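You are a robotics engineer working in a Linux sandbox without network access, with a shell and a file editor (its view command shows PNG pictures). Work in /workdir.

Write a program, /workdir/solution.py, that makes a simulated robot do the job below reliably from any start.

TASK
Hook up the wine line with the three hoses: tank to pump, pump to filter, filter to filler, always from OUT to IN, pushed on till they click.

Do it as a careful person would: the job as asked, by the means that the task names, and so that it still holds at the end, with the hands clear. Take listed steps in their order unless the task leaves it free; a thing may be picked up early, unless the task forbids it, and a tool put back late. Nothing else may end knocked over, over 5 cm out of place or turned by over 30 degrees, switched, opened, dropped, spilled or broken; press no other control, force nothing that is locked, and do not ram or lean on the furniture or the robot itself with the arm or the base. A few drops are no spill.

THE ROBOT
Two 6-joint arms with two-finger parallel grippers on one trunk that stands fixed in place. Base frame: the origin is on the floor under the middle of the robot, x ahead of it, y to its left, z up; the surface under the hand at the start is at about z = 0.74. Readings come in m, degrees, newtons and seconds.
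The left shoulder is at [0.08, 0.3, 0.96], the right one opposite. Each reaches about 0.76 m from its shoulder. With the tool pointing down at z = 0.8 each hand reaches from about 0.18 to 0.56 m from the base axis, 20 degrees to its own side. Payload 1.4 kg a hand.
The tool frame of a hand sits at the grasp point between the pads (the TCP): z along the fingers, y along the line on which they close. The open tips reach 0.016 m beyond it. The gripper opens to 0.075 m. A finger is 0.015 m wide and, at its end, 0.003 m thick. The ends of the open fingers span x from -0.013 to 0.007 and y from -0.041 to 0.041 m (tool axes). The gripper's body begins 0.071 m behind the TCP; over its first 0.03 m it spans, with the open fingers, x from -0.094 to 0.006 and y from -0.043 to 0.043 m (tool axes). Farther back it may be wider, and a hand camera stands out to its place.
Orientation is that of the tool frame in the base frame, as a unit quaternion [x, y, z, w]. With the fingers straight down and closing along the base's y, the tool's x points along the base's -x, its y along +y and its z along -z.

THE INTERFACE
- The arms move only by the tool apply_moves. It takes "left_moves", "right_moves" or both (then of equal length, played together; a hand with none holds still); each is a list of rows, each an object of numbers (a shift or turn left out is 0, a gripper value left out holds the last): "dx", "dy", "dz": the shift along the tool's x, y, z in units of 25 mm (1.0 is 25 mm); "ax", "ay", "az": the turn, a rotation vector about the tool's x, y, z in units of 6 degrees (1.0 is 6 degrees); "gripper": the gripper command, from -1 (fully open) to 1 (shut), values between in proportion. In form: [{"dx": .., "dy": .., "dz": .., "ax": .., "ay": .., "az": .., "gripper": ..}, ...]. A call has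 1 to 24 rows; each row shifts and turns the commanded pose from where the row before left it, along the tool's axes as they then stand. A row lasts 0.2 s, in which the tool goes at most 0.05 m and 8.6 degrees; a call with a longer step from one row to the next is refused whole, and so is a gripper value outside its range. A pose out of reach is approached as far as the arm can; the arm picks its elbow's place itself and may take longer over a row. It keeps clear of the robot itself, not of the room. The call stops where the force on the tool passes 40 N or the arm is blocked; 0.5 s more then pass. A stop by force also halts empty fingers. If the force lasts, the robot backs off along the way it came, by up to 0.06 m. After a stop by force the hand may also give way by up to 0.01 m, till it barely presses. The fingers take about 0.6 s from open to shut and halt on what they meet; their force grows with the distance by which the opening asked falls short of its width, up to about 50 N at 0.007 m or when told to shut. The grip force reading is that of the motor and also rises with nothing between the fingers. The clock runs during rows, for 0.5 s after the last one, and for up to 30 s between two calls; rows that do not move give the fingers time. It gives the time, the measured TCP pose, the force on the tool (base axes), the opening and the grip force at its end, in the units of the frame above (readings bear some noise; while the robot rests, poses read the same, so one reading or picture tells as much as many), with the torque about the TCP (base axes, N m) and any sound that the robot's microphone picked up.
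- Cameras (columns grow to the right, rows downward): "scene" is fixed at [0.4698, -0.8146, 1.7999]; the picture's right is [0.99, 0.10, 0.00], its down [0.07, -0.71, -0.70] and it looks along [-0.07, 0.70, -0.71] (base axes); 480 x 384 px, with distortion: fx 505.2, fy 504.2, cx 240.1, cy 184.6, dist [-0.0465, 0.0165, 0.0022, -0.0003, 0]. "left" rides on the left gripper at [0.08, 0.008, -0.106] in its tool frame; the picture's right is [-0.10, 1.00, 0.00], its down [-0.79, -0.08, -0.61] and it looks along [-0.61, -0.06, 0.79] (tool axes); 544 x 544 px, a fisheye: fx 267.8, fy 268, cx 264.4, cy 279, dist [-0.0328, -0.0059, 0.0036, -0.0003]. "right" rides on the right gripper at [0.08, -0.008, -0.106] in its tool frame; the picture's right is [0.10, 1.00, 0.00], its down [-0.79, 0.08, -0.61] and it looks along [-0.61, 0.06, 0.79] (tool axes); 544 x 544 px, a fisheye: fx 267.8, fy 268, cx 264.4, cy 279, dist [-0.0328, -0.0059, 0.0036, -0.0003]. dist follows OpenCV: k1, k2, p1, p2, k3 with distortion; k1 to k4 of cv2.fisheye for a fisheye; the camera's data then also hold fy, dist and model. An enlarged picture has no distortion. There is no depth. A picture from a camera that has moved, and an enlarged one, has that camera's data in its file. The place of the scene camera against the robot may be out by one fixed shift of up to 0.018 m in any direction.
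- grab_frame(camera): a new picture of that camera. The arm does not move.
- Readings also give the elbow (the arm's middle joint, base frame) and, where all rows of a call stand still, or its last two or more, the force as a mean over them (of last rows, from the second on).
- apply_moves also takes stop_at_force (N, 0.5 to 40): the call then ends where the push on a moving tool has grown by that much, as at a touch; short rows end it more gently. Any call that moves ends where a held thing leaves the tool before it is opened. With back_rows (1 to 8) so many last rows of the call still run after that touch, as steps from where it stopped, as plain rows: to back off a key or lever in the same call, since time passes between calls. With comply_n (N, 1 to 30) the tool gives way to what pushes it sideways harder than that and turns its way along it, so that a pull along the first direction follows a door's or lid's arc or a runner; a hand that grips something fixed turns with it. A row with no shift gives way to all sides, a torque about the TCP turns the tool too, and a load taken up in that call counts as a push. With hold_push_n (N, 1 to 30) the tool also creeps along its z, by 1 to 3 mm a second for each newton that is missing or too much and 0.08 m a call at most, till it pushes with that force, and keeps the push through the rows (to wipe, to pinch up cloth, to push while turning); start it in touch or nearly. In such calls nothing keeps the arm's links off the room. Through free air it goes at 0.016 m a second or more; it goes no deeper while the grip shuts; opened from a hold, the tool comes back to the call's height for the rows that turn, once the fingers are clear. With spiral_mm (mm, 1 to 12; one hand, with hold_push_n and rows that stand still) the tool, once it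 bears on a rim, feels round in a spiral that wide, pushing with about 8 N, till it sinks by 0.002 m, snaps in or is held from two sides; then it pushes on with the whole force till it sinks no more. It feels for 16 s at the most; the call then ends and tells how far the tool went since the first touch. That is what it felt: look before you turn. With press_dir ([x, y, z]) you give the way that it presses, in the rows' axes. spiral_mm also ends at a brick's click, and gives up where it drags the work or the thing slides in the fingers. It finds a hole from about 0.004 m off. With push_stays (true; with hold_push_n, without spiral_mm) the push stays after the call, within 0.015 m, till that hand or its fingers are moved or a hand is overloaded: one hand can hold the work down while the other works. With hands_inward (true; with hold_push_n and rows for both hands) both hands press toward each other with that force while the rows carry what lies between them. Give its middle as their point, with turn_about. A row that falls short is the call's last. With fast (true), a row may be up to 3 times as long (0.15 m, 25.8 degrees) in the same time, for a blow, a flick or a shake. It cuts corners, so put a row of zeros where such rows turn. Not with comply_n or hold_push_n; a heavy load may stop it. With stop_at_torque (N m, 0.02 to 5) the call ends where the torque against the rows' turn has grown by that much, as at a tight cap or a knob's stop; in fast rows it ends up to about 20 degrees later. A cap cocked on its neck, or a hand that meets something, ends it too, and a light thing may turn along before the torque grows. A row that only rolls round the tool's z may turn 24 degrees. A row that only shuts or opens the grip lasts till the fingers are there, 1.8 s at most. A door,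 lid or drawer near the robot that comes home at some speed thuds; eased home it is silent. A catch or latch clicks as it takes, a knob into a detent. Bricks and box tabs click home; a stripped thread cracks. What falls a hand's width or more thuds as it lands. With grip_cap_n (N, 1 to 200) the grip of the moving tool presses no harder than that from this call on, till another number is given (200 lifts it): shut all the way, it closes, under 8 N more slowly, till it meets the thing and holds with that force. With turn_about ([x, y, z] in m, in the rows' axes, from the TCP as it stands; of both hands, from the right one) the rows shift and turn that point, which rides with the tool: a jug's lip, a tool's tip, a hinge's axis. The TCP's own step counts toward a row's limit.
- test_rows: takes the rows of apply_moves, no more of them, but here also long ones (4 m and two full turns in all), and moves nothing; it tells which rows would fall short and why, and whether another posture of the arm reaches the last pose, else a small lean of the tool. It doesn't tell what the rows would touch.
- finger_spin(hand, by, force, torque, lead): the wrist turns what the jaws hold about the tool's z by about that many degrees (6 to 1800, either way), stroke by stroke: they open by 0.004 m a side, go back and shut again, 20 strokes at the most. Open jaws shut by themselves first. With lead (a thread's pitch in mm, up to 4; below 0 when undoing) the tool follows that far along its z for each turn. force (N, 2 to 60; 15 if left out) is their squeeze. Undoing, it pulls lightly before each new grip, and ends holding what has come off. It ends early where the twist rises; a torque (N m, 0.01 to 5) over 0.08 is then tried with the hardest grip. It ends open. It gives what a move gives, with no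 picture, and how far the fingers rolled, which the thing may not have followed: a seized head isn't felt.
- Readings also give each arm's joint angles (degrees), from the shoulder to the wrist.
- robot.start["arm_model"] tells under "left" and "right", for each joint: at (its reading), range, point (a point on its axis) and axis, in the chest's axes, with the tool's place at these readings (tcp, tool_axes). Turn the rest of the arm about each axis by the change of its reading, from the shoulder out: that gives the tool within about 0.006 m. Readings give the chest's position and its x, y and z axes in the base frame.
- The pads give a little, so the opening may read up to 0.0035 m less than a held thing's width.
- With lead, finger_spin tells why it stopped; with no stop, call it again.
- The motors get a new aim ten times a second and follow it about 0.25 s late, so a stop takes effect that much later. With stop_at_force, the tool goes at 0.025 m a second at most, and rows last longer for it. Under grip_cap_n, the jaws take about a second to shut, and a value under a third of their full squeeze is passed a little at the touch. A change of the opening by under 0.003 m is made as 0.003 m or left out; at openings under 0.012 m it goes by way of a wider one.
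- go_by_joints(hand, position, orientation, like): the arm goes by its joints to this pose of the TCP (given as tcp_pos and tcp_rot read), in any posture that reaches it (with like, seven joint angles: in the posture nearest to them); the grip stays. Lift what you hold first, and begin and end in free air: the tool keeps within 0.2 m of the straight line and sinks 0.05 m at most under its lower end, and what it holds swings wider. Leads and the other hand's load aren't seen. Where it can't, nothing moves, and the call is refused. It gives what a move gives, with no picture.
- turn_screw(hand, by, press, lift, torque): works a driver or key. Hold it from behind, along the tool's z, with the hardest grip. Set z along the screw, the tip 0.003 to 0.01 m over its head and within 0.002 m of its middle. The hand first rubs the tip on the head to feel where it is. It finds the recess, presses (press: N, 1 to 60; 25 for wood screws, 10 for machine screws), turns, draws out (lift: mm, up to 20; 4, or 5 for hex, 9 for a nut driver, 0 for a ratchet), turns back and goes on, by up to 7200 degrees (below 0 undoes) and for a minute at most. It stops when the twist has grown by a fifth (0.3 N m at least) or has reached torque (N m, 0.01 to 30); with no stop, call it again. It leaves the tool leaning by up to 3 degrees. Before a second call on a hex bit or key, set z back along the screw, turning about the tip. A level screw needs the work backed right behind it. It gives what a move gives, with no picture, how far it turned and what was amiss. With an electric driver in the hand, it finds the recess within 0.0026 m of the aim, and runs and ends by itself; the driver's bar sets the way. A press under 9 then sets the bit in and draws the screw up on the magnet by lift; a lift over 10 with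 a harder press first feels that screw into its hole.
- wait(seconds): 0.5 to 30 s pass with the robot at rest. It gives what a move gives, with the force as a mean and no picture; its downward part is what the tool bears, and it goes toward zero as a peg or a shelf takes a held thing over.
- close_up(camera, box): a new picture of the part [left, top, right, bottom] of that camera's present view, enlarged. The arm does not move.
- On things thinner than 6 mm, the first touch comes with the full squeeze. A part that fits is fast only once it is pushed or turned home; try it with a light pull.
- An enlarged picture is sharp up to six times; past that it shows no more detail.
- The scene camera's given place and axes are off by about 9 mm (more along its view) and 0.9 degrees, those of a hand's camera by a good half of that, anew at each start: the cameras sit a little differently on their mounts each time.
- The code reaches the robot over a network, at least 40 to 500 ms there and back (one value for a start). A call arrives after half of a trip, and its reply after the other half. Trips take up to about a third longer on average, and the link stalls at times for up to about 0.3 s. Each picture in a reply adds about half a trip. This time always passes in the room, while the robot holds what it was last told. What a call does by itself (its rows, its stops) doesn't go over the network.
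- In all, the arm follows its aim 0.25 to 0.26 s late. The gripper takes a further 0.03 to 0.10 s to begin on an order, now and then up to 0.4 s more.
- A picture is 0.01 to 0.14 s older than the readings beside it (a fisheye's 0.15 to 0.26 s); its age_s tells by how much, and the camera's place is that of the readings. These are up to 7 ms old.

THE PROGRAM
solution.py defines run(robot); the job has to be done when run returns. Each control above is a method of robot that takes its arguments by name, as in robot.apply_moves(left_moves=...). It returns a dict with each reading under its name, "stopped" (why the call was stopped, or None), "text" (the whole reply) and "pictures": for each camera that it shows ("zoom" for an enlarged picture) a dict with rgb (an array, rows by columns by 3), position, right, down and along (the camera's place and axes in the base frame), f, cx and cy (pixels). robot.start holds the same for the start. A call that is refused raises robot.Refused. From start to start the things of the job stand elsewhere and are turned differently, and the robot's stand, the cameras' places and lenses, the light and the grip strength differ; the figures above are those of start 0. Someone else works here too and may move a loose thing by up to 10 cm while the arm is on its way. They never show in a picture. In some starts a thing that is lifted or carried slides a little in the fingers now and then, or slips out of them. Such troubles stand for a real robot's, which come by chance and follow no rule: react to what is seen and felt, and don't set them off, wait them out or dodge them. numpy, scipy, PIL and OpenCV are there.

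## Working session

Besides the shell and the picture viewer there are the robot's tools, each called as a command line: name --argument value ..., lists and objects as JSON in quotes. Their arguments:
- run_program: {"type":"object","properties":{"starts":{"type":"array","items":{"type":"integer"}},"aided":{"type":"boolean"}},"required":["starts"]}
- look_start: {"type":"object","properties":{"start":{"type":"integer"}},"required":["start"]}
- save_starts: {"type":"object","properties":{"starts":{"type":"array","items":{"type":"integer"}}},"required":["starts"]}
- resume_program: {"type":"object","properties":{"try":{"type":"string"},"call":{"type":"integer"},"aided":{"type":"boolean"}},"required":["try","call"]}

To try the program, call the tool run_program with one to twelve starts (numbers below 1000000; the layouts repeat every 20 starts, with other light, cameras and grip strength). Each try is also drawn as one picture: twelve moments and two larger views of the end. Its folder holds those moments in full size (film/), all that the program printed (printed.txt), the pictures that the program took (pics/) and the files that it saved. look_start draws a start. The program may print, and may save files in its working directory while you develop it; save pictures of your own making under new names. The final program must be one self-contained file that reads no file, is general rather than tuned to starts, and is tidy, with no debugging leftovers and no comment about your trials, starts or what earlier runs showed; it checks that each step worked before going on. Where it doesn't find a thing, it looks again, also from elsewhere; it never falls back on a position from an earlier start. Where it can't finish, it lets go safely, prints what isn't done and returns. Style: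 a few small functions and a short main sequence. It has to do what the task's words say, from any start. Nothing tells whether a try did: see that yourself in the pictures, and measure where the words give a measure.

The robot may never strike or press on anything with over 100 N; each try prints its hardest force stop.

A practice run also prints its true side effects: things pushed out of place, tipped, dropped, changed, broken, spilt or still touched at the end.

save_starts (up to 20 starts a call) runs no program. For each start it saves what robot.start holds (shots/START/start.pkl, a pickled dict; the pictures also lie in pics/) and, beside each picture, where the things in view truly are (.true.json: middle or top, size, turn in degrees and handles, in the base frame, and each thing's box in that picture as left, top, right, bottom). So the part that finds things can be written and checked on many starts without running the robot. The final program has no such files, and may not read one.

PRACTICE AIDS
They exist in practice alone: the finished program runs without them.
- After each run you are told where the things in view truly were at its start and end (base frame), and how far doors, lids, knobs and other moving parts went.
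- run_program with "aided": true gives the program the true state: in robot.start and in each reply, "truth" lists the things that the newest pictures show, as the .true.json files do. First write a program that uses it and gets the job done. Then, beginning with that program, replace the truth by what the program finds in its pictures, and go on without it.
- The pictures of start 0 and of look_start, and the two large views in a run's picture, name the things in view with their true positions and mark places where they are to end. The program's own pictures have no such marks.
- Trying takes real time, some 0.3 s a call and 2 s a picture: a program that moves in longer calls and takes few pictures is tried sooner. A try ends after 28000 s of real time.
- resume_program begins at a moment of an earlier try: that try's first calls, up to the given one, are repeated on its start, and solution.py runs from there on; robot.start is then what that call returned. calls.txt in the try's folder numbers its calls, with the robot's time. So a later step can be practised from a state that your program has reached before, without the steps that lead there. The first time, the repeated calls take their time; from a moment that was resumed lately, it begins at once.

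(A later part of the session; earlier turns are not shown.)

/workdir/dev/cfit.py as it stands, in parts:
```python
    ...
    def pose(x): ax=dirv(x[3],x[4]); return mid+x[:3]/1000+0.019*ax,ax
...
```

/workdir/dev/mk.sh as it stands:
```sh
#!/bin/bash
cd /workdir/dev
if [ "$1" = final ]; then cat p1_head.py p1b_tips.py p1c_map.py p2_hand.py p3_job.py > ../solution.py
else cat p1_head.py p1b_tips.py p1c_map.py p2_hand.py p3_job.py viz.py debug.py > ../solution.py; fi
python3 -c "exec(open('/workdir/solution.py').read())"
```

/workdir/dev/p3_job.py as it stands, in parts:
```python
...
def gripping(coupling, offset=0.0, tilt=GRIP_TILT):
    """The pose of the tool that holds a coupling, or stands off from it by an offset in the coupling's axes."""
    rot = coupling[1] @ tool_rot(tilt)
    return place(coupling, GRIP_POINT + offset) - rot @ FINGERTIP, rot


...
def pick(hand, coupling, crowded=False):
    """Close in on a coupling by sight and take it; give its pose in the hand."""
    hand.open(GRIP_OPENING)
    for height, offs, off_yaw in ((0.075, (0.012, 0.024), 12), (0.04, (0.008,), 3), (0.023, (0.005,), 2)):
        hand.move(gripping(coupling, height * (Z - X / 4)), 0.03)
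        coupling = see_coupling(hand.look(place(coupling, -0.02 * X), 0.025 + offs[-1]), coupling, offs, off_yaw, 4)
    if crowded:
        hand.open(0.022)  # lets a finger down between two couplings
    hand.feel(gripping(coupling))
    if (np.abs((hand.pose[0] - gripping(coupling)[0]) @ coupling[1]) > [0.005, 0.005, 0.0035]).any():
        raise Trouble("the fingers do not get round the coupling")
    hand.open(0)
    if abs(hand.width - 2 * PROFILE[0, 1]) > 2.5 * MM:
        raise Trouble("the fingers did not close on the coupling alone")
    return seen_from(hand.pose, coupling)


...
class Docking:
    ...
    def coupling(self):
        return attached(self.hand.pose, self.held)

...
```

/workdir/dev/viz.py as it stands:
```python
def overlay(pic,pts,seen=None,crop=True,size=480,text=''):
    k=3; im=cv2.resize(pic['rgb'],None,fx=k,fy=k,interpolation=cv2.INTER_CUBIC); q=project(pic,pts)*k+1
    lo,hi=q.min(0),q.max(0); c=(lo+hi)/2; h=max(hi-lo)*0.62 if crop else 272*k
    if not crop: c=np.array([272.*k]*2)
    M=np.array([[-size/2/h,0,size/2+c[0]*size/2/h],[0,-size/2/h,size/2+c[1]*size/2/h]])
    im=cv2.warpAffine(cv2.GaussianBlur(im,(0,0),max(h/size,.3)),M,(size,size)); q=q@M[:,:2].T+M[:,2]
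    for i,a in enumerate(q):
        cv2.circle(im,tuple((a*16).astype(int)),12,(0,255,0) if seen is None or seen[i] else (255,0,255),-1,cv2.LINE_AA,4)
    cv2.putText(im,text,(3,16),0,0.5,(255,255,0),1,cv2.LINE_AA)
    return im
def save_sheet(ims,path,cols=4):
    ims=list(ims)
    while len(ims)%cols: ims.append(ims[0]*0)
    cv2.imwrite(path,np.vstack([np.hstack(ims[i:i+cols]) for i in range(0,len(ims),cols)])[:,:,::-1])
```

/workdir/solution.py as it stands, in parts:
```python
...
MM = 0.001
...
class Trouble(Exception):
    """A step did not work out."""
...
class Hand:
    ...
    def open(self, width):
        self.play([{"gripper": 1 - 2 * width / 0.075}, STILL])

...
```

```bash
cd /workdir; cat dev/p1_head.py
```

```text
"""Hook up the wine line: tank to pump, pump to filter, filter to filler, from OUT to IN.

The wrists truly stand some degrees off their readings, so every fine move is steered by what the
hand's own camera sees: its fingertips, the coupling, and the lettering on the machine.
A pose is a pair (origin, rotation matrix) in the base frame; x of a port or a coupling is the way
in which the coupling is pushed on.
"""
from contextlib import contextmanager, suppress
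from functools import lru_cache
from itertools import islice, permutations, product

import cv2
import numpy as np
from scipy import ndimage
from scipy.spatial.transform import Rotation

MM = 0.001
TABLE = 0.74
X, Y, Z = np.eye(3)
LINE = [("TANK", "PUMP"), ("PUMP", "FILTER"), ("FILTER", "FILLER")]

# The machines' fronts, in mm: origin on the face at the ports' height, y to the left, z up.
PORT_WORDS = {"TANK": ("OUT",), "PUMP": ("IN", "OUT"), "FILTER": ("IN", "OUT"), "FILLER": ("IN",)}
PORT_PITCH, PORT_HEIGHT, NUT_RADIUS, NUT_DEPTH, NIPPLE_DEPTH = 66, 50, 11, 5.5, 20
WORDS = {  # base line, letter height, where each letter begins
    "TANK": (36.5, 12.0, (-23.5, -13.95, -0.7, 11.8)),
    "PUMP": (36.5, 11.85, (-23.75, -12.55, -0.1, 14.1)),
    "FILTER": (36.45, 11.95, (-28.55, -18.05, -13.2, -5.0, 6.45, 17.8)),
    "FILLER": (36.6, 11.6, (-28.55, -18.2, -13.55, -3.4, 6.95, 18.15)),
    "OUT": (19.4, 8.95, (-13.4, -3.1, 5.6)),
    "IN": (19.45, 8.85, (-5.9, -2.2)),
}
LETTERS = {  # outline|hole, in hundredths of the letter height
    "A": "77,0 68,26 30,26 21,0 0,0 36,100 61,100 98,0|49,84 34,41 63,41",
    "E": "0,0 0,100 79,100 79,84 21,84 21,59 74,59 74,43 21,43 21,16 82,16 82,0",
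    "F": "21,84 21,53 72,53 72,37 21,37 21,0 0,0 0,100 74,100 74,84",
    "I": "0,0 0,100 21,100 21,0",
    "K": "69,0 33,46 21,36 21,0 0,0 0,100 21,100 21,55 66,100 90,100 48,58 94,0",
    "L": "0,0 0,100 21,100 21,16 75,16 75,0",
    "M": "83,0 83,79 58,0 43,0 18,79 19,0 0,0 0,100 28,100 51,27 74,100 102,100 102,0",
    "N": "61,0 18,75 19,0 0,0 0,100 24,100 67,24 67,100 85,100 85,0",
    "O": "102,50 96,23 78,4 51,-2 24,4 6,23 0,50 6,78 24,96 51,102 78,96 96,78"
         "|81,50 73,76 51,86 29,76 21,50 29,24 51,15 73,24",
    "P": "83,68 78,51 65,39 46,35 21,35 21,0 0,0 0,100 47,100 67,96 79,84"
         "|61,68 58,79 45,84 21,84 21,51 45,51 57,56",
    "R": "69,0 45,38 21,38 21,0 0,0 0,100 52,100 73,96 85,84 88,70 82,52 65,42 92,0"
         "|66,69 63,79 50,84 21,84 21,54 50,54 63,59",
    "T": "53,84 53,0 32,0 32,84 0,84 0,100 86,100 86,84",
    "U": "43,-2 20,2 5,16 0,37 0,100 21,100 21,38 27,21 43,15 60,21 66,38 66,100 87,100 87,38 82,16 66,2",
}

# A coupling: (distance behind its mouth, radius) of the rim, the shoulder and the rear face.
PROFILE = np.array([(0, 8.9), (30, 8.9), (38, 4.9)]) * MM
LENGTH, HOSE_RADIUS = 38 * MM, 3.5 * MM

# The hand: midway between the fingertips' corners that face the camera, in the tool frame.
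FINGERTIP = np.array([5.5, 0, 15.6]) * MM


class Trouble(Exception):
    """A step did not work out."""


MISHAPS = Trouble, IndexError, ValueError, cv2.error  # a misleading picture may also derail a fit


# ---------------------------------------------------------------- geometry

def unit(v):
    return v / (np.linalg.norm(v, axis=-1, keepdims=True) + 1e-12)


def spaced(limit, step):
    """Values a step apart, round zero, that reach about to the limit on both sides."""
    count = round(limit / step)
    return np.arange(-count, count + 1) * step


def turn(degrees):
    return Rotation.from_rotvec(degrees, degrees=True).as_matrix()


def degrees_of(rot):
    return Rotation.from_matrix(rot).as_rotvec(degrees=True)


def heading(v):
    return np.degrees(np.arctan2(v[1], v[0]))


def tool_rot(tilt, yaw=0.0):
    """Fingers down, tilted forward and then turned about the vertical."""
    return turn(yaw * Z) @ turn((180 - tilt) * Y)


def place(pose, points):
    return pose[0] + points @ pose[1].T


def within(pose, points):
    return (points - pose[0]) @ pose[1]


def attached(pose, relative):
    return place(pose, relative[0]), pose[1] @ relative[1]


def seen_from(pose, other):
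    return within(pose, other[0]), pose[1].T @ other[1]


def camera_pose(pic):
    return np.asarray(pic["position"]), np.array([pic["right"], pic["down"], pic["along"]]).T


def project(pic, points):
    c = within(camera_pose(pic), points)
    if pic.get("model") == "fisheye":
        angle = np.arctan2(np.hypot(c[..., 0], c[..., 1]), c[..., 2])[..., None]
        flat = unit(c[..., :2]) * angle * np.polyval([*pic["dist"][::-1], 1], angle ** 2)
    else:
        flat = c[..., :2] / np.maximum(c[..., 2:], 1e-3)
    return flat * [pic["f"], pic.get("fy", pic["f"])] + [pic["cx"], pic["cy"]]


def ray(pic, pixel):
    """The direction in which a pixel of an enlarged picture looks."""
    return unit(camera_pose(pic)[1] @ [pixel[0] - pic["cx"], pixel[1] - pic["cy"], pic["f"]])


def sample(image, pixels):
    pixels = pixels.astype(np.float32)
    return cv2.remap(image, pixels[..., 0], pixels[..., 1], cv2.INTER_LINEAR, borderMode=cv2.BORDER_REPLICATE)


def smooth(image, sigma):
    return cv2.GaussianBlur(image.astype(np.float32), (0, 0), sigma)


# ---------------------------------------------------------------- fitting edges

def nearest_edges(pic, image, points, across, sign, reach):
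    """For each model point: the strongest edge across it, that direction, and the edge's strength.

    sign is 1 where the picture must get brighter across the edge, -1 darker, 0 for any change of colour.
    """
    at = project(pic, points)
    normal = unit(project(pic, points + across * 1e-4) - at)
    steps = np.arange(-reach - 1, reach + 1.01, 0.25)
    line = at[:, None] + normal[:, None] * steps[:, None]
    sideways = (normal[:, ::-1] * [1, -1])[:, None]
    colours = sum(sample(image, line + k * sideways) for k in (-1.5, 0, 1.5)) / 3
    slope = ndimage.gaussian_filter1d(colours, 2, axis=1, order=1) * 4
    answer = np.where(sign[:, None] == 0, np.linalg.norm(slope, axis=2) / 1.7, sign[:, None] * slope.mean(2))
    best = (answer * np.exp(-0.25 * (steps / reach) ** 2)).argmax(1)
    strength = answer[np.arange(len(at)), best] * (np.abs(steps[best]) < reach + 0.6)
    strength *= ((at > 3) & (at < np.array(image.shape[1::-1]) - 4)).all(1)
    return at + normal * steps[best, None], normal, strength


def fit_edges(pic, model, pose, spread, reaches, faint):
    """Move a pose till the model's edges lie on the picture's; also tell which of its points do.

    spread: how far the pose may be off, in mm and degrees along its own axes. reaches: in mm.
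    """
    image = smooth(pic["rgb"], 0.8)
    scale = pic["f"] * MM / np.linalg.norm(pose[0] - pic["position"])
    shift = np.zeros(6)

    def moved(v):
        return place(pose, v[:3] * MM), pose[1] @ turn(v[3:])

    for reach in reaches:
        now = moved(shift)
        points, across, sign = model(now)
        edge, normal, strength = nearest_edges(pic, image, place(now, points), across @ now[1].T, sign,
                                               max(reach * scale, 1.5))
        trust = np.clip(strength / faint - 0.5, 0, 1)
        slack = max(reach * scale / 4, 0.4)

        def gaps(v):
            return ((project(pic, place(moved(v), points)) - edge) * normal).sum(1) / slack

        for _ in range(5):
            gap = gaps(shift)
            slopes = np.array([gaps(shift + d) - gap for d in np.eye(6) * 0.01]).T / 0.01
            weighted = slopes.T * trust / (1 + gap ** 2) ** 1.5 / 4
            stiff = 1 / np.square(spread)
            shift = shift - np.linalg.solve(weighted @ slopes + np.diag(stiff), weighted @ gap + stiff * shift)
    return moved(shift), (np.abs(gaps(shift)) < 2) & (trust > 0.3)


# ---------------------------------------------------------------- the machines' fronts

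def polygon_edges(corners, sign, depth=0.0):
    """Points along a polygon of (y, z) in mm, the outward direction at each, and their sign."""
    outward = np.sign(cv2.contourArea(corners.astype(np.float32), True))
    rows = []
    for a, b in zip(corners, np.roll(corners, -1, 0)):
        count = int(np.linalg.norm(b - a) / 1.0)
        dy, dz = unit(b - a) * outward
        rows += [[-depth, *(a + (b - a) * (i + 1) / (count + 1)), 0, dz, -dy, sign] for i in range(count)]
    return rows


def word_edges(word, middle, sign):
    base, height, begins = WORDS[word]
    rows = []
    for letter, begin in zip(word, begins):
        for i, text in enumerate(LETTERS[letter].split("|")):
            corners = np.array([c.split(",") for c in text.split()], float) * height / 100
            rows += polygon_edges(corners * [-1, 1] + [middle - begin, base], -sign if i else sign)
    return rows


def port_offsets(words):
    return dict(zip(words, (len(words) / 2 - 0.5 - np.arange(len(words))) * PORT_PITCH))


@lru_cache(None)
def front_edges(name, words):
    """The edges of a machine's lettering, labels and nuts; words are its ports from left to right."""
    box = np.array([(-1, -1), (1, -1), (1, 1), (-1, 1)])
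    angles = np.radians(np.arange(0, 360, 60))
    rows = word_edges(name, 0, 1) + polygon_edges(box * [35, 8.5] + [0, 42.35], -1)
    for word, y in port_offsets(words).items():
        rows += word_edges(word, y, -1) + polygon_edges(box * [17, 6.5] + [y, 23.85], 1)
        rows += polygon_edges(np.c_[np.sin(angles), np.cos(angles)] * NUT_RADIUS + [y, 0], 0, NUT_DEPTH)
    rows = np.array(rows)
    return rows[:, :3] * MM, rows[:, 3:6], rows[:, 6]


@lru_cache(None)
def front_stencil(name, words, grain):
    """The directions of a front's flat edges as a picture whose first pixel lies at y = 52, z = 52 mm."""
    points, across, sign = front_edges(name, words)
    flat = sign != 0
    cells = np.round((52 * MM - points[flat, 1:]) / grain).astype(int)
    stencil = np.zeros((int(37 * MM / grain), int(105 * MM / grain), 2), np.float32)
    np.add.at(stencil, (cells[:, 1], cells[:, 0]), -across[flat, 1:] * sign[flat, None] / flat.sum())
    return stencil


def match_fronts(pic, fronts, pose, depths, rolls, half_width, half_height, grain):
    """Slide the fronts over the picture, round a guessed pose; give each one's best score and pose."""
    eye = np.asarray(pic["position"])
    grey = smooth(pic["rgb"], 0.7).mean(2)
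    ys = np.arange(half_width + 53 * MM, -half_width - 54 * MM, -grain)
    zs = np.arange(half_height + 53 * MM, -half_height + 14 * MM, -grain)
    grid = np.stack([np.zeros((len(zs), len(ys))), *np.meshgrid(ys, zs)], -1)
    best = {front: (-1, None) for front in fronts}
    for roll in rolls:
        rot = pose[1] @ turn(roll * X)
        for depth in depths:
            plane = pose[0] + (pose[0] - eye) * depth / within((eye, rot), pose[0])[0], rot
            flat = np.log(smooth(sample(grey, project(pic, place(plane, grid))), 0.7) + 15)
            slope = np.stack(np.gradient(flat)[::-1], -1)
            slope /= np.sqrt((slope ** 2).sum(2, keepdims=True) + 0.06 ** 2)
            for front in fronts:
                _, score, _, (i, j) = cv2.minMaxLoc(cv2.matchTemplate(slope, front_stencil(*front, grain), cv2.TM_CCORR))
                if score > best[front][0]:
                    best[front] = score, (place(plane, grid[j, i] - [0, 52 * MM, 52 * MM]), rot)
    return best


def fit_front(pic, front, pose, off, off_degrees):
    """The exact pose of a front that lies within `off` of a guess, and how many of its edge points show."""
    _, pose = match_fronts(pic, [front], pose, spaced(off, 4 * MM), spaced(off_degrees, 1.5), off, off, 0.6 * MM)[front]
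    pose, seen = fit_edges(pic, lambda _: front_edges(*front), pose, [5, 5, 5, 3, off_degrees, off_degrees],
                           (1.6, 1.2, 0.8, 0.5, 0.4), 3)
    return pose, seen.sum()


# ---------------------------------------------------------------- couplings

def blueness(rgb):
    red, _, blue = smooth(rgb, 1.0).transpose(2, 0, 1)
    return (blue - red) / (blue + red + 25)


def ring(behind, radius, count=48):
    angles = np.linspace(0, 2 * np.pi, count, endpoint=False)
    return np.c_[np.full(count, -behind), radius * np.sin(angles), radius * np.cos(angles)]


SHELL = np.concatenate([ring(*r) for r in PROFILE])


def coupling_edges(pic, pose):
    """A coupling's outline as the camera sees it from behind, with the rings where the hose enters.

    Across each edge points away from the blue.
    """
    eye = within(pose, np.asarray(pic["position"]))
    hull = SHELL[cv2.convexHull(project(pic, place(pose, SHELL)).astype(np.float32), returnPoints=False)[:, 0]]
    hull = np.vstack([hull, hull[:1]])
    way = np.r_[0, np.cumsum(np.linalg.norm(np.diff(project(pic, place(pose, hull)), axis=0), axis=1))]
    outline = np.array([np.interp(np.linspace(0, way[-1], 140, endpoint=False), way, c) for c in hull.T]).T
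    points, along = [outline], [np.roll(outline, -1, 0) - np.roll(outline, 1, 0)]
    for radius in (PROFILE[2, 1], HOSE_RADIUS):
        circle = ring(LENGTH, radius)
        circle = circle[circle[:, 1:] @ unit(eye[1:]) > -0.1 * radius]
        points.append(circle)
        along.append(np.cross(circle, X))
    points, along = np.vstack(points), np.vstack(along)
    return points, unit(np.cross(along, points - eye)), np.zeros(len(points))


def edge_features(rgb):
    """Per pixel: the direction of any edge, as a doubled angle, and the direction in which blue ends."""
    down, right = np.gradient(np.sqrt(smooth(rgb, 0.8) + 10), axis=(0, 1))
    doubled = np.stack([(right ** 2 - down ** 2).sum(2), 2 * (right * down).sum(2)], -1)
    doubled /= (right ** 2 + down ** 2).sum(2, keepdims=True) + 0.15 ** 2
    fading = -np.stack(np.gradient(blueness(rgb))[::-1], -1)
    return np.dstack([doubled, fading / np.sqrt((fading ** 2).sum(2, keepdims=True) + 0.03 ** 2)]).astype(np.float32)


def match_coupling(pic, pose, off, off_yaw, off_pitch):
    """Slide a coupling's outline over the picture, round a guess; give the best pose for each pitch, best first."""
    eye, middle = np.asarray(pic["position"]), place(pose, -0.03 * X)
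    distance = np.linalg.norm(middle - eye)
    shrink = min(1, 20 * distance / (pic["f"] * PROFILE[0, 1]))
    room = int(26 * off / PROFILE[0, 1])
    features = edge_features(cv2.resize(pic["rgb"], None, fx=shrink, fy=shrink, interpolation=cv2.INTER_AREA))
    features = np.pad(features, ((200, 200), (200, 200), (0, 0)))
    best = {}
    for scale, pitch, yaw in product(spaced(off / distance, 0.05), spaced(off_pitch, 2), spaced(off_yaw, 2.5)):
        rot = pose[1] @ turn(yaw * Z) @ turn(pitch * Y)
        trial = eye + (middle - eye) * (1 + scale) + rot @ (0.03 * X), rot
        points, across, _ = coupling_edges(pic, trial)
        at = project(pic, place(trial, points))
        u, v = unit(project(pic, place(trial, points + across * 1e-4)) - at).T
        cells = np.round((at + 0.5) * shrink + 199.5).astype(int)
        low, high = cells.min(0), cells.max(0) + 1
        if (low < room).any() or (high + room > features.shape[1::-1]).any():
            continue
        stencil = np.zeros((*(high - low)[::-1], 4), np.float32)
        np.add.at(stencil, tuple((cells - low).T[::-1]), np.c_[u * u - v * v, 2 * u * v, u / 2, v / 2])
        window = features[low[1] - room:high[1] + room, low[0] - room:high[0] + room]
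        _, score, _, found = cv2.minMaxLoc(cv2.matchTemplate(window, stencil, cv2.TM_CCORR))
        if score > best.get(pitch, (0,))[0]:
            pixel = project(pic, middle) + (np.array(found) - room) / shrink
            best[pitch] = score, (eye + ray(pic, pixel) * distance * (1 + scale) + rot @ (0.03 * X), rot)
    return [match for _, match in sorted(best.values(), key=lambda match: -match[0])] or [pose]


def fit_coupling(pic, pose, off, off_yaw, off_pitch):
    """The exact pose of a coupling that lies within `off` of a guess, and the share of its edges that show."""
    while off > 0.009:
        pose, off, off_yaw = match_coupling(pic, pose, off, off_yaw, 0)[0], 0.55 * off, 0.7 * off_yaw
    fits = [fit_edges(pic, lambda p: coupling_edges(pic, p), guess, [5, 5, 5, 0.01, 2, min(off_yaw, 2)],
                      (0.9, 0.7, 0.5, 0.5), 2)
            for guess in [pose] + match_coupling(pic, pose, off, off_yaw, off_pitch)[:3]]
    pose, seen = max(fits, key=lambda fit: fit[1].mean())
    body = np.vstack([ring(behind, 0.006) for behind in (0.01, 0.02, 0.033)])
    blue = sample(blueness(pic["rgb"]), project(pic, place(pose, body))[None]) > 0.15
    return pose, seen.mean() * (blue.mean() > 0.33)
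```

```bash
cd /workdir; cat dev/p1b_tips.py dev/p1c_map.py; cat dev/debug.py; cat dev/lg.sh; cat dev/mkres.py
```

```text
# ---------------------------------------------------------------- the fingertips

def fingertip_ray(pic, guess, onward):
    """The direction in which the camera sees the end of the dark finger near a guessed point."""
    at = project(pic, guess)
    onward = unit(project(pic, guess + onward * MM) - at)
    scale = pic["f"] * MM / np.linalg.norm(guess - pic["position"])
    rgb = smooth(pic["rgb"], 1.0)
    bright = 3 * rgb.max(2) - 2 * rgb.min(2)
    pixels = np.dstack(np.indices(bright.shape)[::-1])
    window = np.linalg.norm(pixels - at, axis=2) < 22 * scale
    level = np.percentile(bright[window], [5, 70]) @ [0.75, 0.25]
    parts, count = ndimage.label(ndimage.binary_opening(window & (bright < level), np.ones((4, 4))))
    if not count:
        raise Trouble("a fingertip does not show")
    finger = pixels[parts == np.bincount(parts.ravel())[1:].argmax() + 1]
    ahead = finger @ onward
    end = finger[ahead > ahead.max() - scale].mean(0)
    return ray(pic, end + onward * (ahead.max() - end @ onward))


def fingertips_middle(pic, tool, width):
    """Midway between the fingertips' corners that face the camera, in the tool's axes as the camera has them."""
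    apart = (width + 3 * MM) * Y
    rays = [fingertip_ray(pic, place(tool, FINGERTIP + side * apart / 2), tool[1] @ [0.7, 0, 0.7]) @ tool[1]
            for side in (-1, 1)]
    lengths = np.linalg.lstsq(np.c_[-rays[0], rays[1]], apart, rcond=None)[0]
    return within(tool, np.asarray(pic["position"])) + lengths @ rays / 2


# ---------------------------------------------------------------- the table from above

MAP_CORNER, MAP_SIZE, MAP_LEVEL = np.array([0.05, -0.62]), (700, 1240), TABLE + 7 * MM
HOSE_LENGTH, STRIDE = 0.415, 8 * MM


def on_map(layer, points):
    """A map layer's values at points (x, y)."""
    cells = (points[..., :2] - MAP_CORNER) / MM
    return ndimage.map_coordinates(layer, np.moveaxis(cells, -1, 0), order=1)


def directions(degrees):
    return np.stack([np.cos(np.radians(degrees)), np.sin(np.radians(degrees))], -1)


def table_map(pics):
    """Two layers of 1 mm cells, from 0 to 1: where something is blue, and where it is white and thin."""
    grid = np.dstack([*(np.indices(MAP_SIZE) * MM + MAP_CORNER[:, None, None]), np.full(MAP_SIZE, MAP_LEVEL)])
    rgb, inside = np.full((*MAP_SIZE, 3), 128, np.uint8), np.zeros(MAP_SIZE)
    for pic in pics:
        pixels = project(pic, grid)
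        margin = np.minimum(pixels, len(pic["rgb"]) - 1 - pixels).min(2)
        rgb[margin > inside] = sample(pic["rgb"], pixels)[margin > inside]
        inside = np.maximum(inside, margin)
    lit = smooth(rgb[..., 2], 1.5) > 0.7 * np.median(rgb[inside > 0, 2])
    blue = np.clip(blueness(rgb) / 0.2, 0, 1) * lit
    white = np.log(smooth(rgb, 0.8).min(2) + 25)
    white = cv2.morphologyEx(white, cv2.MORPH_TOPHAT, cv2.getStructuringElement(cv2.MORPH_ELLIPSE, (21, 21)))
    return blue, smooth(np.clip(white / 0.4 - 0.2, 0, 1) * (1 - blue), 1.2)


def find_couplings(blue, white):
    """The middles (x, y) and the headings of the blue sleeves with a hose behind them."""
    def patch(along, across):
        return np.array(list(product(along, across))) * MM

    body, tail = patch(range(-16, 17, 4), (-5, 0, 5)), patch(range(-44, -23, 4), (0,))
    around = np.vstack([patch(range(-16, 17, 8), (-14, 14)), patch((-25, 25), (-5, 5))])
    middles = np.argwhere(smooth(blue, 4)[::2, ::2] > 0.45) * 2 * MM + MAP_CORNER
    headings = np.arange(-180, 180, 4)

    def cover(layer, points, degrees):
        return on_map(layer, middles[:, None] + points @ turn(degrees * Z)[:2, :2].T).mean(1)

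    scores = np.array([cover(blue, body, h) - cover(blue, around, h) + 0.4 * cover(white, tail, h) for h in headings])
    found = []
    while scores.size and scores.max() > 0.65:
        i, j = np.unravel_index(scores.argmax(), scores.shape)
        found.append((middles[j], headings[i]))
        along, across = np.abs((middles - middles[j]) @ turn(headings[i] * Z)[:2, :2]).T
        scores[:, (along < 30 * MM) & (across < 17 * MM)] = 0
    return found


def rear(middle, degrees):
    return middle - directions(degrees) * LENGTH / 2


def follow_hose(white, middle, degrees):
    """Yield, stride by stride, the smoothest white tracks behind a coupling: their points, headings and costs."""
    tracks, headings, costs = np.tile(rear(middle, degrees), (3, 1, 1)), degrees + np.array([170.0, 180, 190]), np.zeros(3)
    bends = spaced(30, 5)
    while True:
        turned = headings[:, None] + bends
        strides = directions(turned) * STRIDE
        seen = sum(on_map(white, tracks[:, -1:] + part * strides) for part in (0.33, 0.67, 1)) / 3
        totals = (costs[:, None] + 1.5 * (1 - seen) + (bends / 18) ** 2).ravel()
        ends, turned = (tracks[:, -1:] + strides).reshape(-1, 2), turned.ravel()
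        order = totals.argsort()
        _, first = np.unique(np.c_[ends / (2.5 * MM), turned / 10].round()[order], axis=0, return_index=True)
        keep = order[np.sort(first)[:700]]
        tracks = np.concatenate([tracks[keep // len(bends)], ends[keep, None]], axis=1)
        headings, costs = turned[keep], totals[keep]
        yield tracks, headings, costs


def right_way_round(white, middle, degrees):
    """Another hose may pass over a coupling; its rear is the end that a long track leaves from."""
    cost, reversed_cost = (next(islice(follow_hose(white, middle, way), 40, None))[2].min() for way in (degrees, degrees + 180))
    return middle, degrees + 180 * (reversed_cost + 10 < cost)


def hoses_from(white, coupling, others, lengths):
    """For each of the other couplings: the cost and the points of the best hose that would join it to this one."""
    best = [(np.inf, None)] * len(others)
    for count, (tracks, headings, costs) in zip(range(1, int(1.25 * HOSE_LENGTH / STRIDE)), follow_hose(white, *coupling)):
        for i, other in enumerate(others):
            along, across = ((rear(*other) - tracks[:, -1]) @ turn(other[1] * Z)[:2, :2]).T
            askew = (headings - other[1] + 180) % 360 - 180
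            totals = (costs + (along / STRIDE) ** 2 + (across / (3 * MM)) ** 2 + (askew / 20) ** 2
                      + ((count * STRIDE + along - lengths[i]) / (18 * MM)) ** 2)
            if totals.min() < best[i][0]:
                best[i] = totals.min(), tracks[totals.argmin()]
    return best


def pair_up(costs, ends):
    """The cheapest way to join the ends in pairs: its cost, and each end's mate. An end may stay single."""
    if not ends:
        return 0, {}
    first, rest = ends[0], ends[1:]
    cost, mates = pair_up(costs, rest)
    best = cost + 30, mates
    for other in rest:
        if costs[first, other] < 60:
            cost, mates = pair_up(costs, tuple(end for end in rest if end != other))
            if cost + costs[first, other] < best[0]:
                best = cost + costs[first, other], {first: other, other: first, **mates}
    return best


# ---- development only
import pickle, time
np.set_printoptions(suppress=True, precision=1, linewidth=220)
_IMS, _MAPS, _T = [], [], [0.0]
import builtins
_LOG = open('log.txt', 'w') if __name__ != '__main__' else None
def print(*a):
    builtins.print(*a, file=_LOG, flush=True)
    if not str(a[0]).startswith(('  ', 'view', 'mount', 'ports')): builtins.print(f'[{_T[0]}]', *a)
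def _wrap(owner, name, after):
    old = owner[name] if isinstance(owner, dict) else getattr(owner, name)
    def new(*a, **k):
        r = old(*a, **k); after(r, *a, **k); return r
    owner.__setitem__(name, new) if isinstance(owner, dict) else setattr(owner, name, new)
def _played(r, h, rows, **k):
    _T[0] = r['clock']; h.dbg = r
    if (r['stopped'] and 'sank' not in r['stopped'] and not k.get('stop_at_force')) or r.get('heard'): print(f"  ! t={r['clock']} {h.side} stopped={r['stopped']} heard={r.get('heard')} F={r[h.side+'_ft_force']}")
_wrap(Hand, 'play', _played)
_wrap(Hand, 'find_own_fingertips', lambda r, h: print('mount', h.side, h.mount[0] * 1000))
_wrap(globals(), 'find_ports', lambda r, *a: print('ports', {str(p): (p.place * 1000).round().astype(int).tolist()[:2] for p in r.values()}))
_wrap(globals(), 'search_fronts', lambda r, *a: print('  fronts', [(k, round(float(v[0]), 2), (v[2][0] * 1000).round().astype(int).tolist(), degrees_of(v[2][1]).round(1).tolist()) for k, v in r.items()]))
_LAST = {}
def _fc(r, pic, pose, *a):
    _LAST['share'] = r[1]; pts = place(r[0], coupling_edges(pic, r[0])[0])[::2]
    if _LAST.get('pic') is pic: pts = np.vstack([pts, _LAST['pts']])
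    else: print(f'  coupling t={_T[0]}', r[0][0] * 1000, degrees_of(r[0][1]), 'moved', (r[0][0] - pose[0]) * 1000, round(r[1], 2))
    _IMS.append(overlay(pic, pts, crop=False, size=240, text=f'{_T[0]} {r[1]:.2f}'))
_wrap(globals(), 'fit_coupling', _fc)
def _ff(r, pic, front, pose, *a): _LAST.update(pic=pic, n=r[1], rot=degrees_of(pose[1].T @ r[0][1]), pts=place(r[0], front_edges(*front)[0])[::5])
_wrap(globals(), 'fit_front', _ff)
def _dl(r, d, *a):
    h = d.hand
    print(f'  dock t={_T[0]} mouth', d.mouth() * 1000, 'rot', degrees_of(d.front[1].T @ d.coupling()[1]), 'held', (d.held[0] - FINGERTIP) @ tool_rot(45).T * 1000, degrees_of(tool_rot(45) @ d.held[1]), 'n', _LAST['n'], _LAST['rot'], round(_LAST['share'], 2), 'F', h.force)
_wrap(Docking, 'look', _dl)
def _tm(r, pics):
    grid = np.dstack([*(np.indices(MAP_SIZE) * MM + MAP_CORNER[:, None, None]), np.full(MAP_SIZE, MAP_LEVEL)])
    rgb, inside = np.full((*MAP_SIZE, 3), 128, np.uint8), np.zeros(MAP_SIZE)
    for pic in pics:
        px = project(pic, grid); m = np.minimum(px, 543 - px).min(2); rgb[m > inside] = sample(pic['rgb'], px)[m > inside]; inside = np.maximum(inside, m)
    _LAST['map'] = rgb; _LAST['pics'] = pics
_wrap(globals(), 'table_map', _tm)
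def _ov(r, v, pics, link, ports):
    im = _LAST['map'].copy(); q = lambda p: ((np.asarray(p)[..., :2] - MAP_CORNER) / MM)[..., ::-1].astype(np.int32)
    for i, (at, deg) in enumerate(v.ends):
        cv2.line(im, q(at), q(at + directions(deg) * 0.035), (255, 0, 0) if i in v.loose else (0, 255, 0), 2)
        if v.mates.get(i, -1) > i: cv2.polylines(im, [q(v.hoses[i][v.mates[i]][1])], False, [(255, 0, 255), (0, 160, 0), (0, 0, 0)][i % 3], 2)
    im = cv2.resize(im[::-1, ::-1][50:600, 60:1180], None, fx=0.34, fy=0.34, interpolation=cv2.INTER_AREA); cv2.putText(im, str(_T[0]), (3, 16), 0, 0.5, (255, 255, 0), 1)
    pickle.dump((pics, [str(p) for p in link], [(p.front, p.word, p.centre, p.filled) for p in ports]), open(f'view{len(_MAPS)}.pkl', 'wb')); _MAPS.append(im)
    print(f'view t={_T[0]}', [(i, (c[0] * 1000).round().astype(int).tolist(), int(c[1]), v.mates.get(i), *sorted(round(min(x[0], 999)) for x in v.hoses[i])[:2]) for i, c in enumerate(v.ends)])
_wrap(Overview, '__init__', _ov)
_wrap(Docking, 'occupant', lambda r, d: print(f'  occupant t={_T[0]} {d.port} short {r[1] * 1000:.1f} share {_LAST["share"]:.2f}'))
_wrap(Hose, 'way_out', lambda r, h, least: print('  way_out grip', within(h.coupling, r[0][0]) * 1000, 'at', r[0][0][:2] * 1000, round(heading(r[0][1] @ X)), 'end', h.end, 'tilt', r[1], 'shift', r[2] * 1000))
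_wrap(Hose, 'drift', lambda r, h, pic, p: (print('  drift', r * 1000), _IMS.append(overlay(pic, np.c_[h.track, np.full(len(h.track), MAP_LEVEL)] + r, crop=False, size=240, text=f'{_T[0]} drift'))))
_wrap(globals(), 'find_hose', lambda r, hs, link, port, ports: print(f'  end for {port}', r.coupling[0][:2] * 1000, round(heading(r.coupling[1][:, 0])), 'hindrance', round(r.hindrance(r.coupling), 1), 'room', round(room(gripping(r.coupling), ports) * 1000)))
_wrap(Overview, 'joined', lambda r, v: print('  joined', r, round(min(v.hoses[-1][-2][0], v.hoses[-2][-1][0]))))
_wrap(Docking, 'unplug', lambda r, d: (print(f'  pull {d.port}', str(_FS).replace(' ', '')), _FS.clear()))
_wrap(Hand, 'feel', lambda r, h, pose, *a: print(f'  feel t={_T[0]}', r, 'off by', (h.pose[0] - pose[0]) * 1000, 'F', h.force))
_wrap(Hand, 'open', lambda r, h, w: w < 0.01 and h.pose[0][2] < 0.85 and print('  width', h.width))
_wrap(Hand, 'play', lambda r, h, rows, **k: (k.get('spiral_mm') and print('  spiral', r['stopped']), [print('  reach', l[-110:]) for l in r['text'].split('\n') if 'out of reach' in l]))
_FS = []
_wrap(Hand, 'press', lambda r, h, *a: _FS.append(h.force.round().astype(int).tolist()))
_wrap(Docking, 'push', lambda r, d: (print(f'  push {d.port} clicked={d.hand.clicked}', str(_FS).replace(' ', '')), _FS.clear()))
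_run = run
def run(robot):
    t = time.time()
    try: _run(robot)
    finally:
        print('real', round(time.time() - t))
        for k in range(0, len(_IMS), 40): save_sheet(_IMS[k:k + 40], f'fits{k // 40}.png', 8)
        if _MAPS: save_sheet(_MAPS, 'maps.png', 4)
#!/bin/bash
# compact log
sed -E 's/ +/ /g; s/\[ /[/g; s/ n [0-9]+ \[[^]]*\]//; s/the commanded pose is now the measured one//' /workdir/runs/$1/log.txt | cut -c1-${2:-230}
# resume harness: mkres.py RUN VIEWN
import pickle,sys,re,numpy as np
run,view=sys.argv[1:3]
A=pickle.load(open('/workdir/shots/1/start.pkl','rb'))['arm_model']
log=open(f'/workdir/runs/{run}/log.txt').read()
M={s:[float(x) for x in v.split()] for s,v in re.findall(r'mount (\w+) \[(.*?)\]',log)}
P=[(f,w,c.tolist(),bool(fi)) for f,w,c,fi in pickle.load(open(f'/workdir/runs/{run}/view{view}.pkl','rb'))[2]]
s=''.join(open('/workdir/dev/'+f).read() for f in 'p1_head.py p1b_tips.py p1c_map.py p2_hand.py p3_job.py viz.py debug.py'.split())
open('/workdir/solution.py','w').write(s+f'''
ARM,MOUNTS,PORTS={A!r},{M!r},{P!r}
def _own(h): h.mount = np.array(MOUNTS[h.side]) * MM, h.mount[1]
Hand.find_own_fingertips = _own
def find_ports(hands):
    out = {{}}
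    for f, w, c, fi in PORTS:
        p = out[f[0], w] = Port(f, w, np.array(c)); p.filled = p.clicked = p.traced = fi; p.pushes = int(fi)
    return out
_run2 = run
def run(robot):
    class R: pass
    r = R(); r.start = dict(robot.start, arm_model=ARM, pictures={{s: robot.grab_frame(camera=s)['pictures'][s] for s in ('left', 'right')}})
    r.apply_moves = robot.apply_moves; r.close_up = robot.close_up; r.Refused = robot.Refused
    _run2(r)
''')
```

```bash
cd /workdir; dev/lg.sh 032_start39 200 | grep "joined\|end for\|way_out\|feel\|^[A-Z]\|pop\|!.*stopped=s\|reach\|width"
```

```text
 reach ed as far as the arm can: row 1 (row 1: the arm would meet the robot's body; short by 0.033 m and 3.0 degrees)
 end for FILTER IN [418.6 -106. ] -12 hindrance 1.8 room 57
 feel t=673.5 False off by [3.7 5.6 2.9] F [-0.2 0.6 3.6]
FILTER IN: the fingers do not get round the coupling
 reach far as the arm can: row 6 (row 6: joint 4 at its end (1 is at the shoulder); short by 0.004 m and 0.0 degrees)
 end for FILTER IN [418.3 -113.2] -16 hindrance 1.8 room 58
 feel t=711.6 False off by [3.5 4.2 3.3] F [-1.2 0.3 3.6]
FILTER IN: the fingers do not get round the coupling
 end for FILTER IN [417.9 -120.5] -20 hindrance 1.8 room 61
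 way_out grip [-153.6 -41. 0. ] at [271.5 -61.4] 41 end 2 tilt -8 shift [-30. -80. 0.]
 feel t=745.4 True off by [0.7 -0.3 10.9] F [-2.7 -2.2 2.4]
 width 0.0056
 feel t=754.0 False off by [1.7 1.5 0.9] F [1.7 2.6 -2.2]
 end for FILTER IN [408.8 -126.6] -8 hindrance 1.8 room 46
 feel t=794.6 False off by [3.9 5.3 3.7] F [0.3 1.6 4.1]
FILTER IN: the fingers do not get round the coupling
 end for FILTER IN [408.3 -133.2] -16 hindrance 1.8 room 48
 feel t=831.6 False off by [4.1 5.9 2.8] F [-0.7 0.1 3.5]
FILTER IN: the fingers do not get round the coupling
 end for FILTER IN [405.9 -138.5] -20 hindrance 1.8 room 49
 way_out grip [-137.6 22.7 0. ] at [284.3 -70.1] -74 end 1 tilt -8 shift [40. -80. 0.]
 feel t=864.3 True off by [-0.8 1.4 7.8] F [2.6 -1.7 2.2]
 width 0.0056
 feel t=872.8 False off by [0.9 2.3 1.9] F [-1.9 0.6 0.3]
 end for FILTER IN [436.6 -220.2] -40 hindrance 1.8 room 30
 feel t=914.2 False off by [3.3 2.7 1.5] F [-1.7 -0.5 2.9]
 width 0.0166
 joined True 12
 end for FILTER OUT [454.3 -209.1] -64 hindrance 1.3 room -4
 way_out grip [-166.8 -54.5 0. ] at [332.2 -83.1] 29 end 1 tilt -8 shift [-30. -10. 0.]
 feel t=1006.4 True off by [0.3 1. 9.9] F [0.4 0.1 1.9]
 width 0.0059
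 feel t=1013.8 False off by [1.1 -1.3 0.6] F [3.4 1.6 -1.8]
 end for FILTER OUT [474.1 -140.1] -32 hindrance 15.6 room -44
 way_out grip [-160.4 -28.3 0. ] at [323.1 -79.1] 30 end 1 tilt -8 shift [-70. 30. 0.]
 feel t=1045.6 True off by [0.8 1.3 10.2] F [4.3 2.6 0.9]
 width 0.0056
 feel t=1054.0 False off by [0.6 -1.9 0.6] F [1.9 2.8 -2.1]
 end for FILTER OUT [411.9 -76.5] -20 hindrance 1.4 room 55
 feel t=1093.7 False off by [-0.4 -0. -0.2] F [-1.6 -0.4 1.7]
 width 0.0166
 end for FILLER IN [343.4 -335.2] -36 hindrance 0.2 room 4
 reach ed as far as the arm can: row 6 (row 6: the arm would meet the robot's body; short by 0.007 m and 2.0 degrees)
 feel t=1185.9 False off by [0.2 -0.8 -0.4] F [-0.6 2.9 3. ]
 width 0.0166
 joined True 16
The line is hooked up.
```

```bash
cd /workdir; cp dev/p3_job.py dev/old_p3_v6.py; python3 - <<'E'
p='/workdir/dev/p3_job.py'
s=open(p).read()
old='''    if (np.abs((hand.pose[0] - gripping(coupling)[0]) @ coupling[1]) > [0.005, 0.005, 0.0035]).any():
        raise Trouble("the fingers do not get round the coupling")
'''
new='''    allowed = np.array([7, 8, 4.2] if crowded else [5, 5, 3.5]) * MM
    if (np.abs((hand.pose[0] - gripping(coupling)[0]) @ coupling[1]) > allowed).any():
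        raise Trouble("the fingers do not get round the coupling")
'''
assert old in s
open(p,'w').write(s.replace(old,new))
E
python3 dev/mkres.py 029_start39 8; tail -22 solution.py | cut -c1-200; cat runs/032_start39/printed.txt | head -20
```

```text
def run(robot):
    t = time.time()
    try: _run(robot)
    finally:
        print('real', round(time.time() - t))
        for k in range(0, len(_IMS), 40): save_sheet(_IMS[k:k + 40], f'fits{k // 40}.png', 8)
        if _MAPS: save_sheet(_MAPS, 'maps.png', 4)

ARM,MOUNTS,PORTS={'left': {'at': [-0.03, 26.99, 0.0, 92.77, 59.83, 90.2, -0.35], 'range': [[-148.0, 173.0], [-88.0, 118.0], [0.0, 0.0], [2.0, 175.0], [-88.0, 88.0], [2.0, 178.0], [-118.0, 118.0]], 'po
def _own(h): h.mount = np.array(MOUNTS[h.side]) * MM, h.mount[1]
Hand.find_own_fingertips = _own
def find_ports(hands):
    out = {}
    for f, w, c, fi in PORTS:
        p = out[f[0], w] = Port(f, w, np.array(c)); p.filled = p.clicked = p.traced = fi; p.pushes = int(fi)
    return out
_run2 = run
def run(robot):
    class R: pass
    r = R(); r.start = dict(robot.start, arm_model=ARM, pictures={s: robot.grab_frame(camera=s)['pictures'][s] for s in ('left', 'right')})
    r.apply_moves = robot.apply_moves; r.close_up = robot.close_up; r.Refused = robot.Refused
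    _run2(r)
[676.9] FILTER IN: the fingers do not get round the coupling
[715.5] FILTER IN: the fingers do not get round the coupling
[798.0] FILTER IN: the fingers do not get round the coupling
[834.8] FILTER IN: the fingers do not get round the coupling
[1287.7] The line is hooked up.
[1291.0] real 780
```

```bash
cd /workdir; sed -i 's/p.pushes = int(fi)/p.pushes = int(fi); p.draws = 3 * (str(p) == "FILTER IN")/' solution.py; grep -n "p.draws" solution.py | cut -c1-200
```

```text
1236:        p = out[f[0], w] = Port(f, w, np.array(c)); p.filled = p.clicked = p.traced = fi; p.pushes = int(fi); p.draws = 3 * (str(p) == "FILTER IN")
```

resume_program --try "029_start39" --call 372

```text
start 39: the program ran to its end; ended at 1019 s after 263 calls; force stops 0; side effects: none; picture: runs/033_start39/film.png
truly, at the start (base frame, m): wine hose middle [0.264, 0.166, 0.745]; hose coupling middle [0.367, 0.261, 0.749], turned -85.0 degrees; hose coupling middle [0.382, 0.091, 0.749], turned -85.0 degrees; wine hose middle [0.312, -0.1, 0.746]; hose coupling middle [0.435, -0.021, 0.749], turned -91.0 degrees; hose coupling middle [0.41, -0.188, 0.751], turned -89.0 degrees; wine hose middle [0.297, -0.258, 0.748]; hose coupling middle [0.429, -0.234, 0.749], turned -121.0 degrees; hose coupling middle [0.358, -0.39, 0.749], turned -122.0 degrees
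truly, at the end (base frame, m): wine hose middle [0.385, 0.152, 0.765]; hose coupling middle [0.485, 0.27, 0.79], turned -90.0 degrees; hose coupling middle [0.485, 0.032, 0.79], turned -90.0 degrees; wine hose middle [0.382, -0.013, 0.766]; hose coupling middle [0.485, 0.098, 0.79], turned -90.0 degrees; hose coupling middle [0.485, -0.122, 0.79], turned -90.0 degrees; wine hose middle [0.377, -0.273, 0.766]; hose coupling middle [0.485, -0.188, 0.79], turned -89.0 degrees; hose coupling middle [0.485, -0.36, 0.79], turned -90.0 degrees
[1015.4] The line is hooked up.
[1018.6] real 498
```

```bash
cd /workdir; dev/lg.sh 033_start39 200 | grep "joined\|end for\|way_out\|feel\|^[A-Z]\|pop\|!.*stopped=s\|reach\|width\|dock" | head -40; dev/mk.sh
```

```text
 reach ed as far as the arm can: row 1 (row 1: the arm would meet the robot's body; short by 0.033 m and 3.0 degrees)
 end for FILTER IN [418.6 -106. ] -12 hindrance 1.8 room 57
 feel t=677.9 False off by [3.6 5.2 2.9] F [-2.1 -1. 3.9]
 width 0.0166
 dock t=685.6 mouth [-52.6 8.4 1. ] rot [-0. -1.9 0.6] held [24.8 0.4 3.4] [-1.4 -1.1 0.6] 0.73 F [-4. -0.4 2.2]
 dock t=688.2 mouth [-33.6 1.4 1.3] rot [0.2 -0.3 0.1] held [25. 0.4 2.9] [-1.4 -1. 0.4] 0.73 F [-1. 1.4 0.2]
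 dock t=690.5 mouth [-27.3 -0.2 1.4] rot [0.4 -0. -0. ] held [24.4 0.5 3.1] [-1.4 -1. 0.6] 0.77 F [-3. -0.9 0.4]
 dock t=698.9 mouth [-15.9 -0.1 0.1] rot [-0. 0. -0.4] held [24.2 0.5 3.3] [-1.4 -0.6 0.5] 0.74 F [-8.8 1. 0.8]
 reach far as the arm can: row 6 (row 6: joint 4 at its end (1 is at the shoulder); short by 0.004 m and 0.0 degrees)
 joined True 10
 end for FILTER OUT [473.4 -151.2] -36 hindrance 15.6 room -46
 way_out grip [-168. -25.1 0. ] at [322.7 -72.7] 24 end 1 tilt -8 shift [-60. 20. 0.]
 feel t=771.8 True off by [-0. -0.6 10. ] F [-2.3 -1.6 1.5]
 width 0.0056
 feel t=780.6 False off by [1.5 -1.5 1.4] F [3.2 1.3 -1.4]
 end for FILTER OUT [427.4 -99.7] -24 hindrance 1.0 room 9
 feel t=819.4 False off by [0.4 -0.4 0.6] F [-1. 0.3 2.5]
 width 0.0166
 dock t=827.7 mouth [-54.7 -0.3 0.7] rot [0.3 -0.5 -0.3] held [24. -0.1 6.5] [-0.1 -0.3 -0.4] 0.72 F [-2.7 -0.3 1.4]
 dock t=830.2 mouth [-33.4 -0.1 2.4] rot [0.3 -0.4 -0. ] held [24.5 -0.1 6.5] [-0.1 -0.3 -0.4] 0.73 F [-4.3 -0.3 0.8]
 dock t=832.4 mouth [-27.2 0.8 0.5] rot [-0.4 0.1 0.2] held [24. 0.1 6.5] [-0.1 -0.2 -0.4] 0.77 F [-2.8 -0.6 2.1]
 dock t=840.8 mouth [-16.1 0.4 -0. ] rot [0.1 -0.6 0.4] held [24.2 0. 6.3] [-0.1 -0.3 -0.3] 0.68 F [-10.5 -2.7 -2. ]
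 end for FILLER IN [332.6 -334.2] -40 hindrance 0.2 room 0
 reach ed as far as the arm can: row 6 (row 6: the arm would meet the robot's body; short by 0.015 m and 5.0 degrees)
 feel t=913.2 False off by [0.3 0. 1.3] F [-0.7 1.9 2.8]
 width 0.0166
 dock t=921.8 mouth [-59.9 0.6 -2.6] rot [0.3 0.8 0.3] held [23.7 0. 6.2] [0.2 0.2 -0.2] 0.77 F [-2.5 -1.3 1.8]
 dock t=924.1 mouth [-33. 0.6 2.3] rot [-0.1 -0.3 0.3] held [23.7 0.1 6.1] [0.2 0.2 -0.2] 0.76 F [0. -0.8 2.1]
 dock t=926.0 mouth [-26.9 -0.1 1.8] rot [-0.2 -0.5 0.1] held [23.7 0.3 6.6] [0.2 0. -0.1] 0.73 F [-3. 0.5 0.1]
 dock t=934.3 mouth [-16.2 -0.1 0.2] rot [-0.2 -0.2 0.1] held [23.4 0.1 6. ] [0.2 0.3 -0.1] 0.76 F [-6.8 0.6 -2.1]
 joined True 20
The line is hooked up.
```

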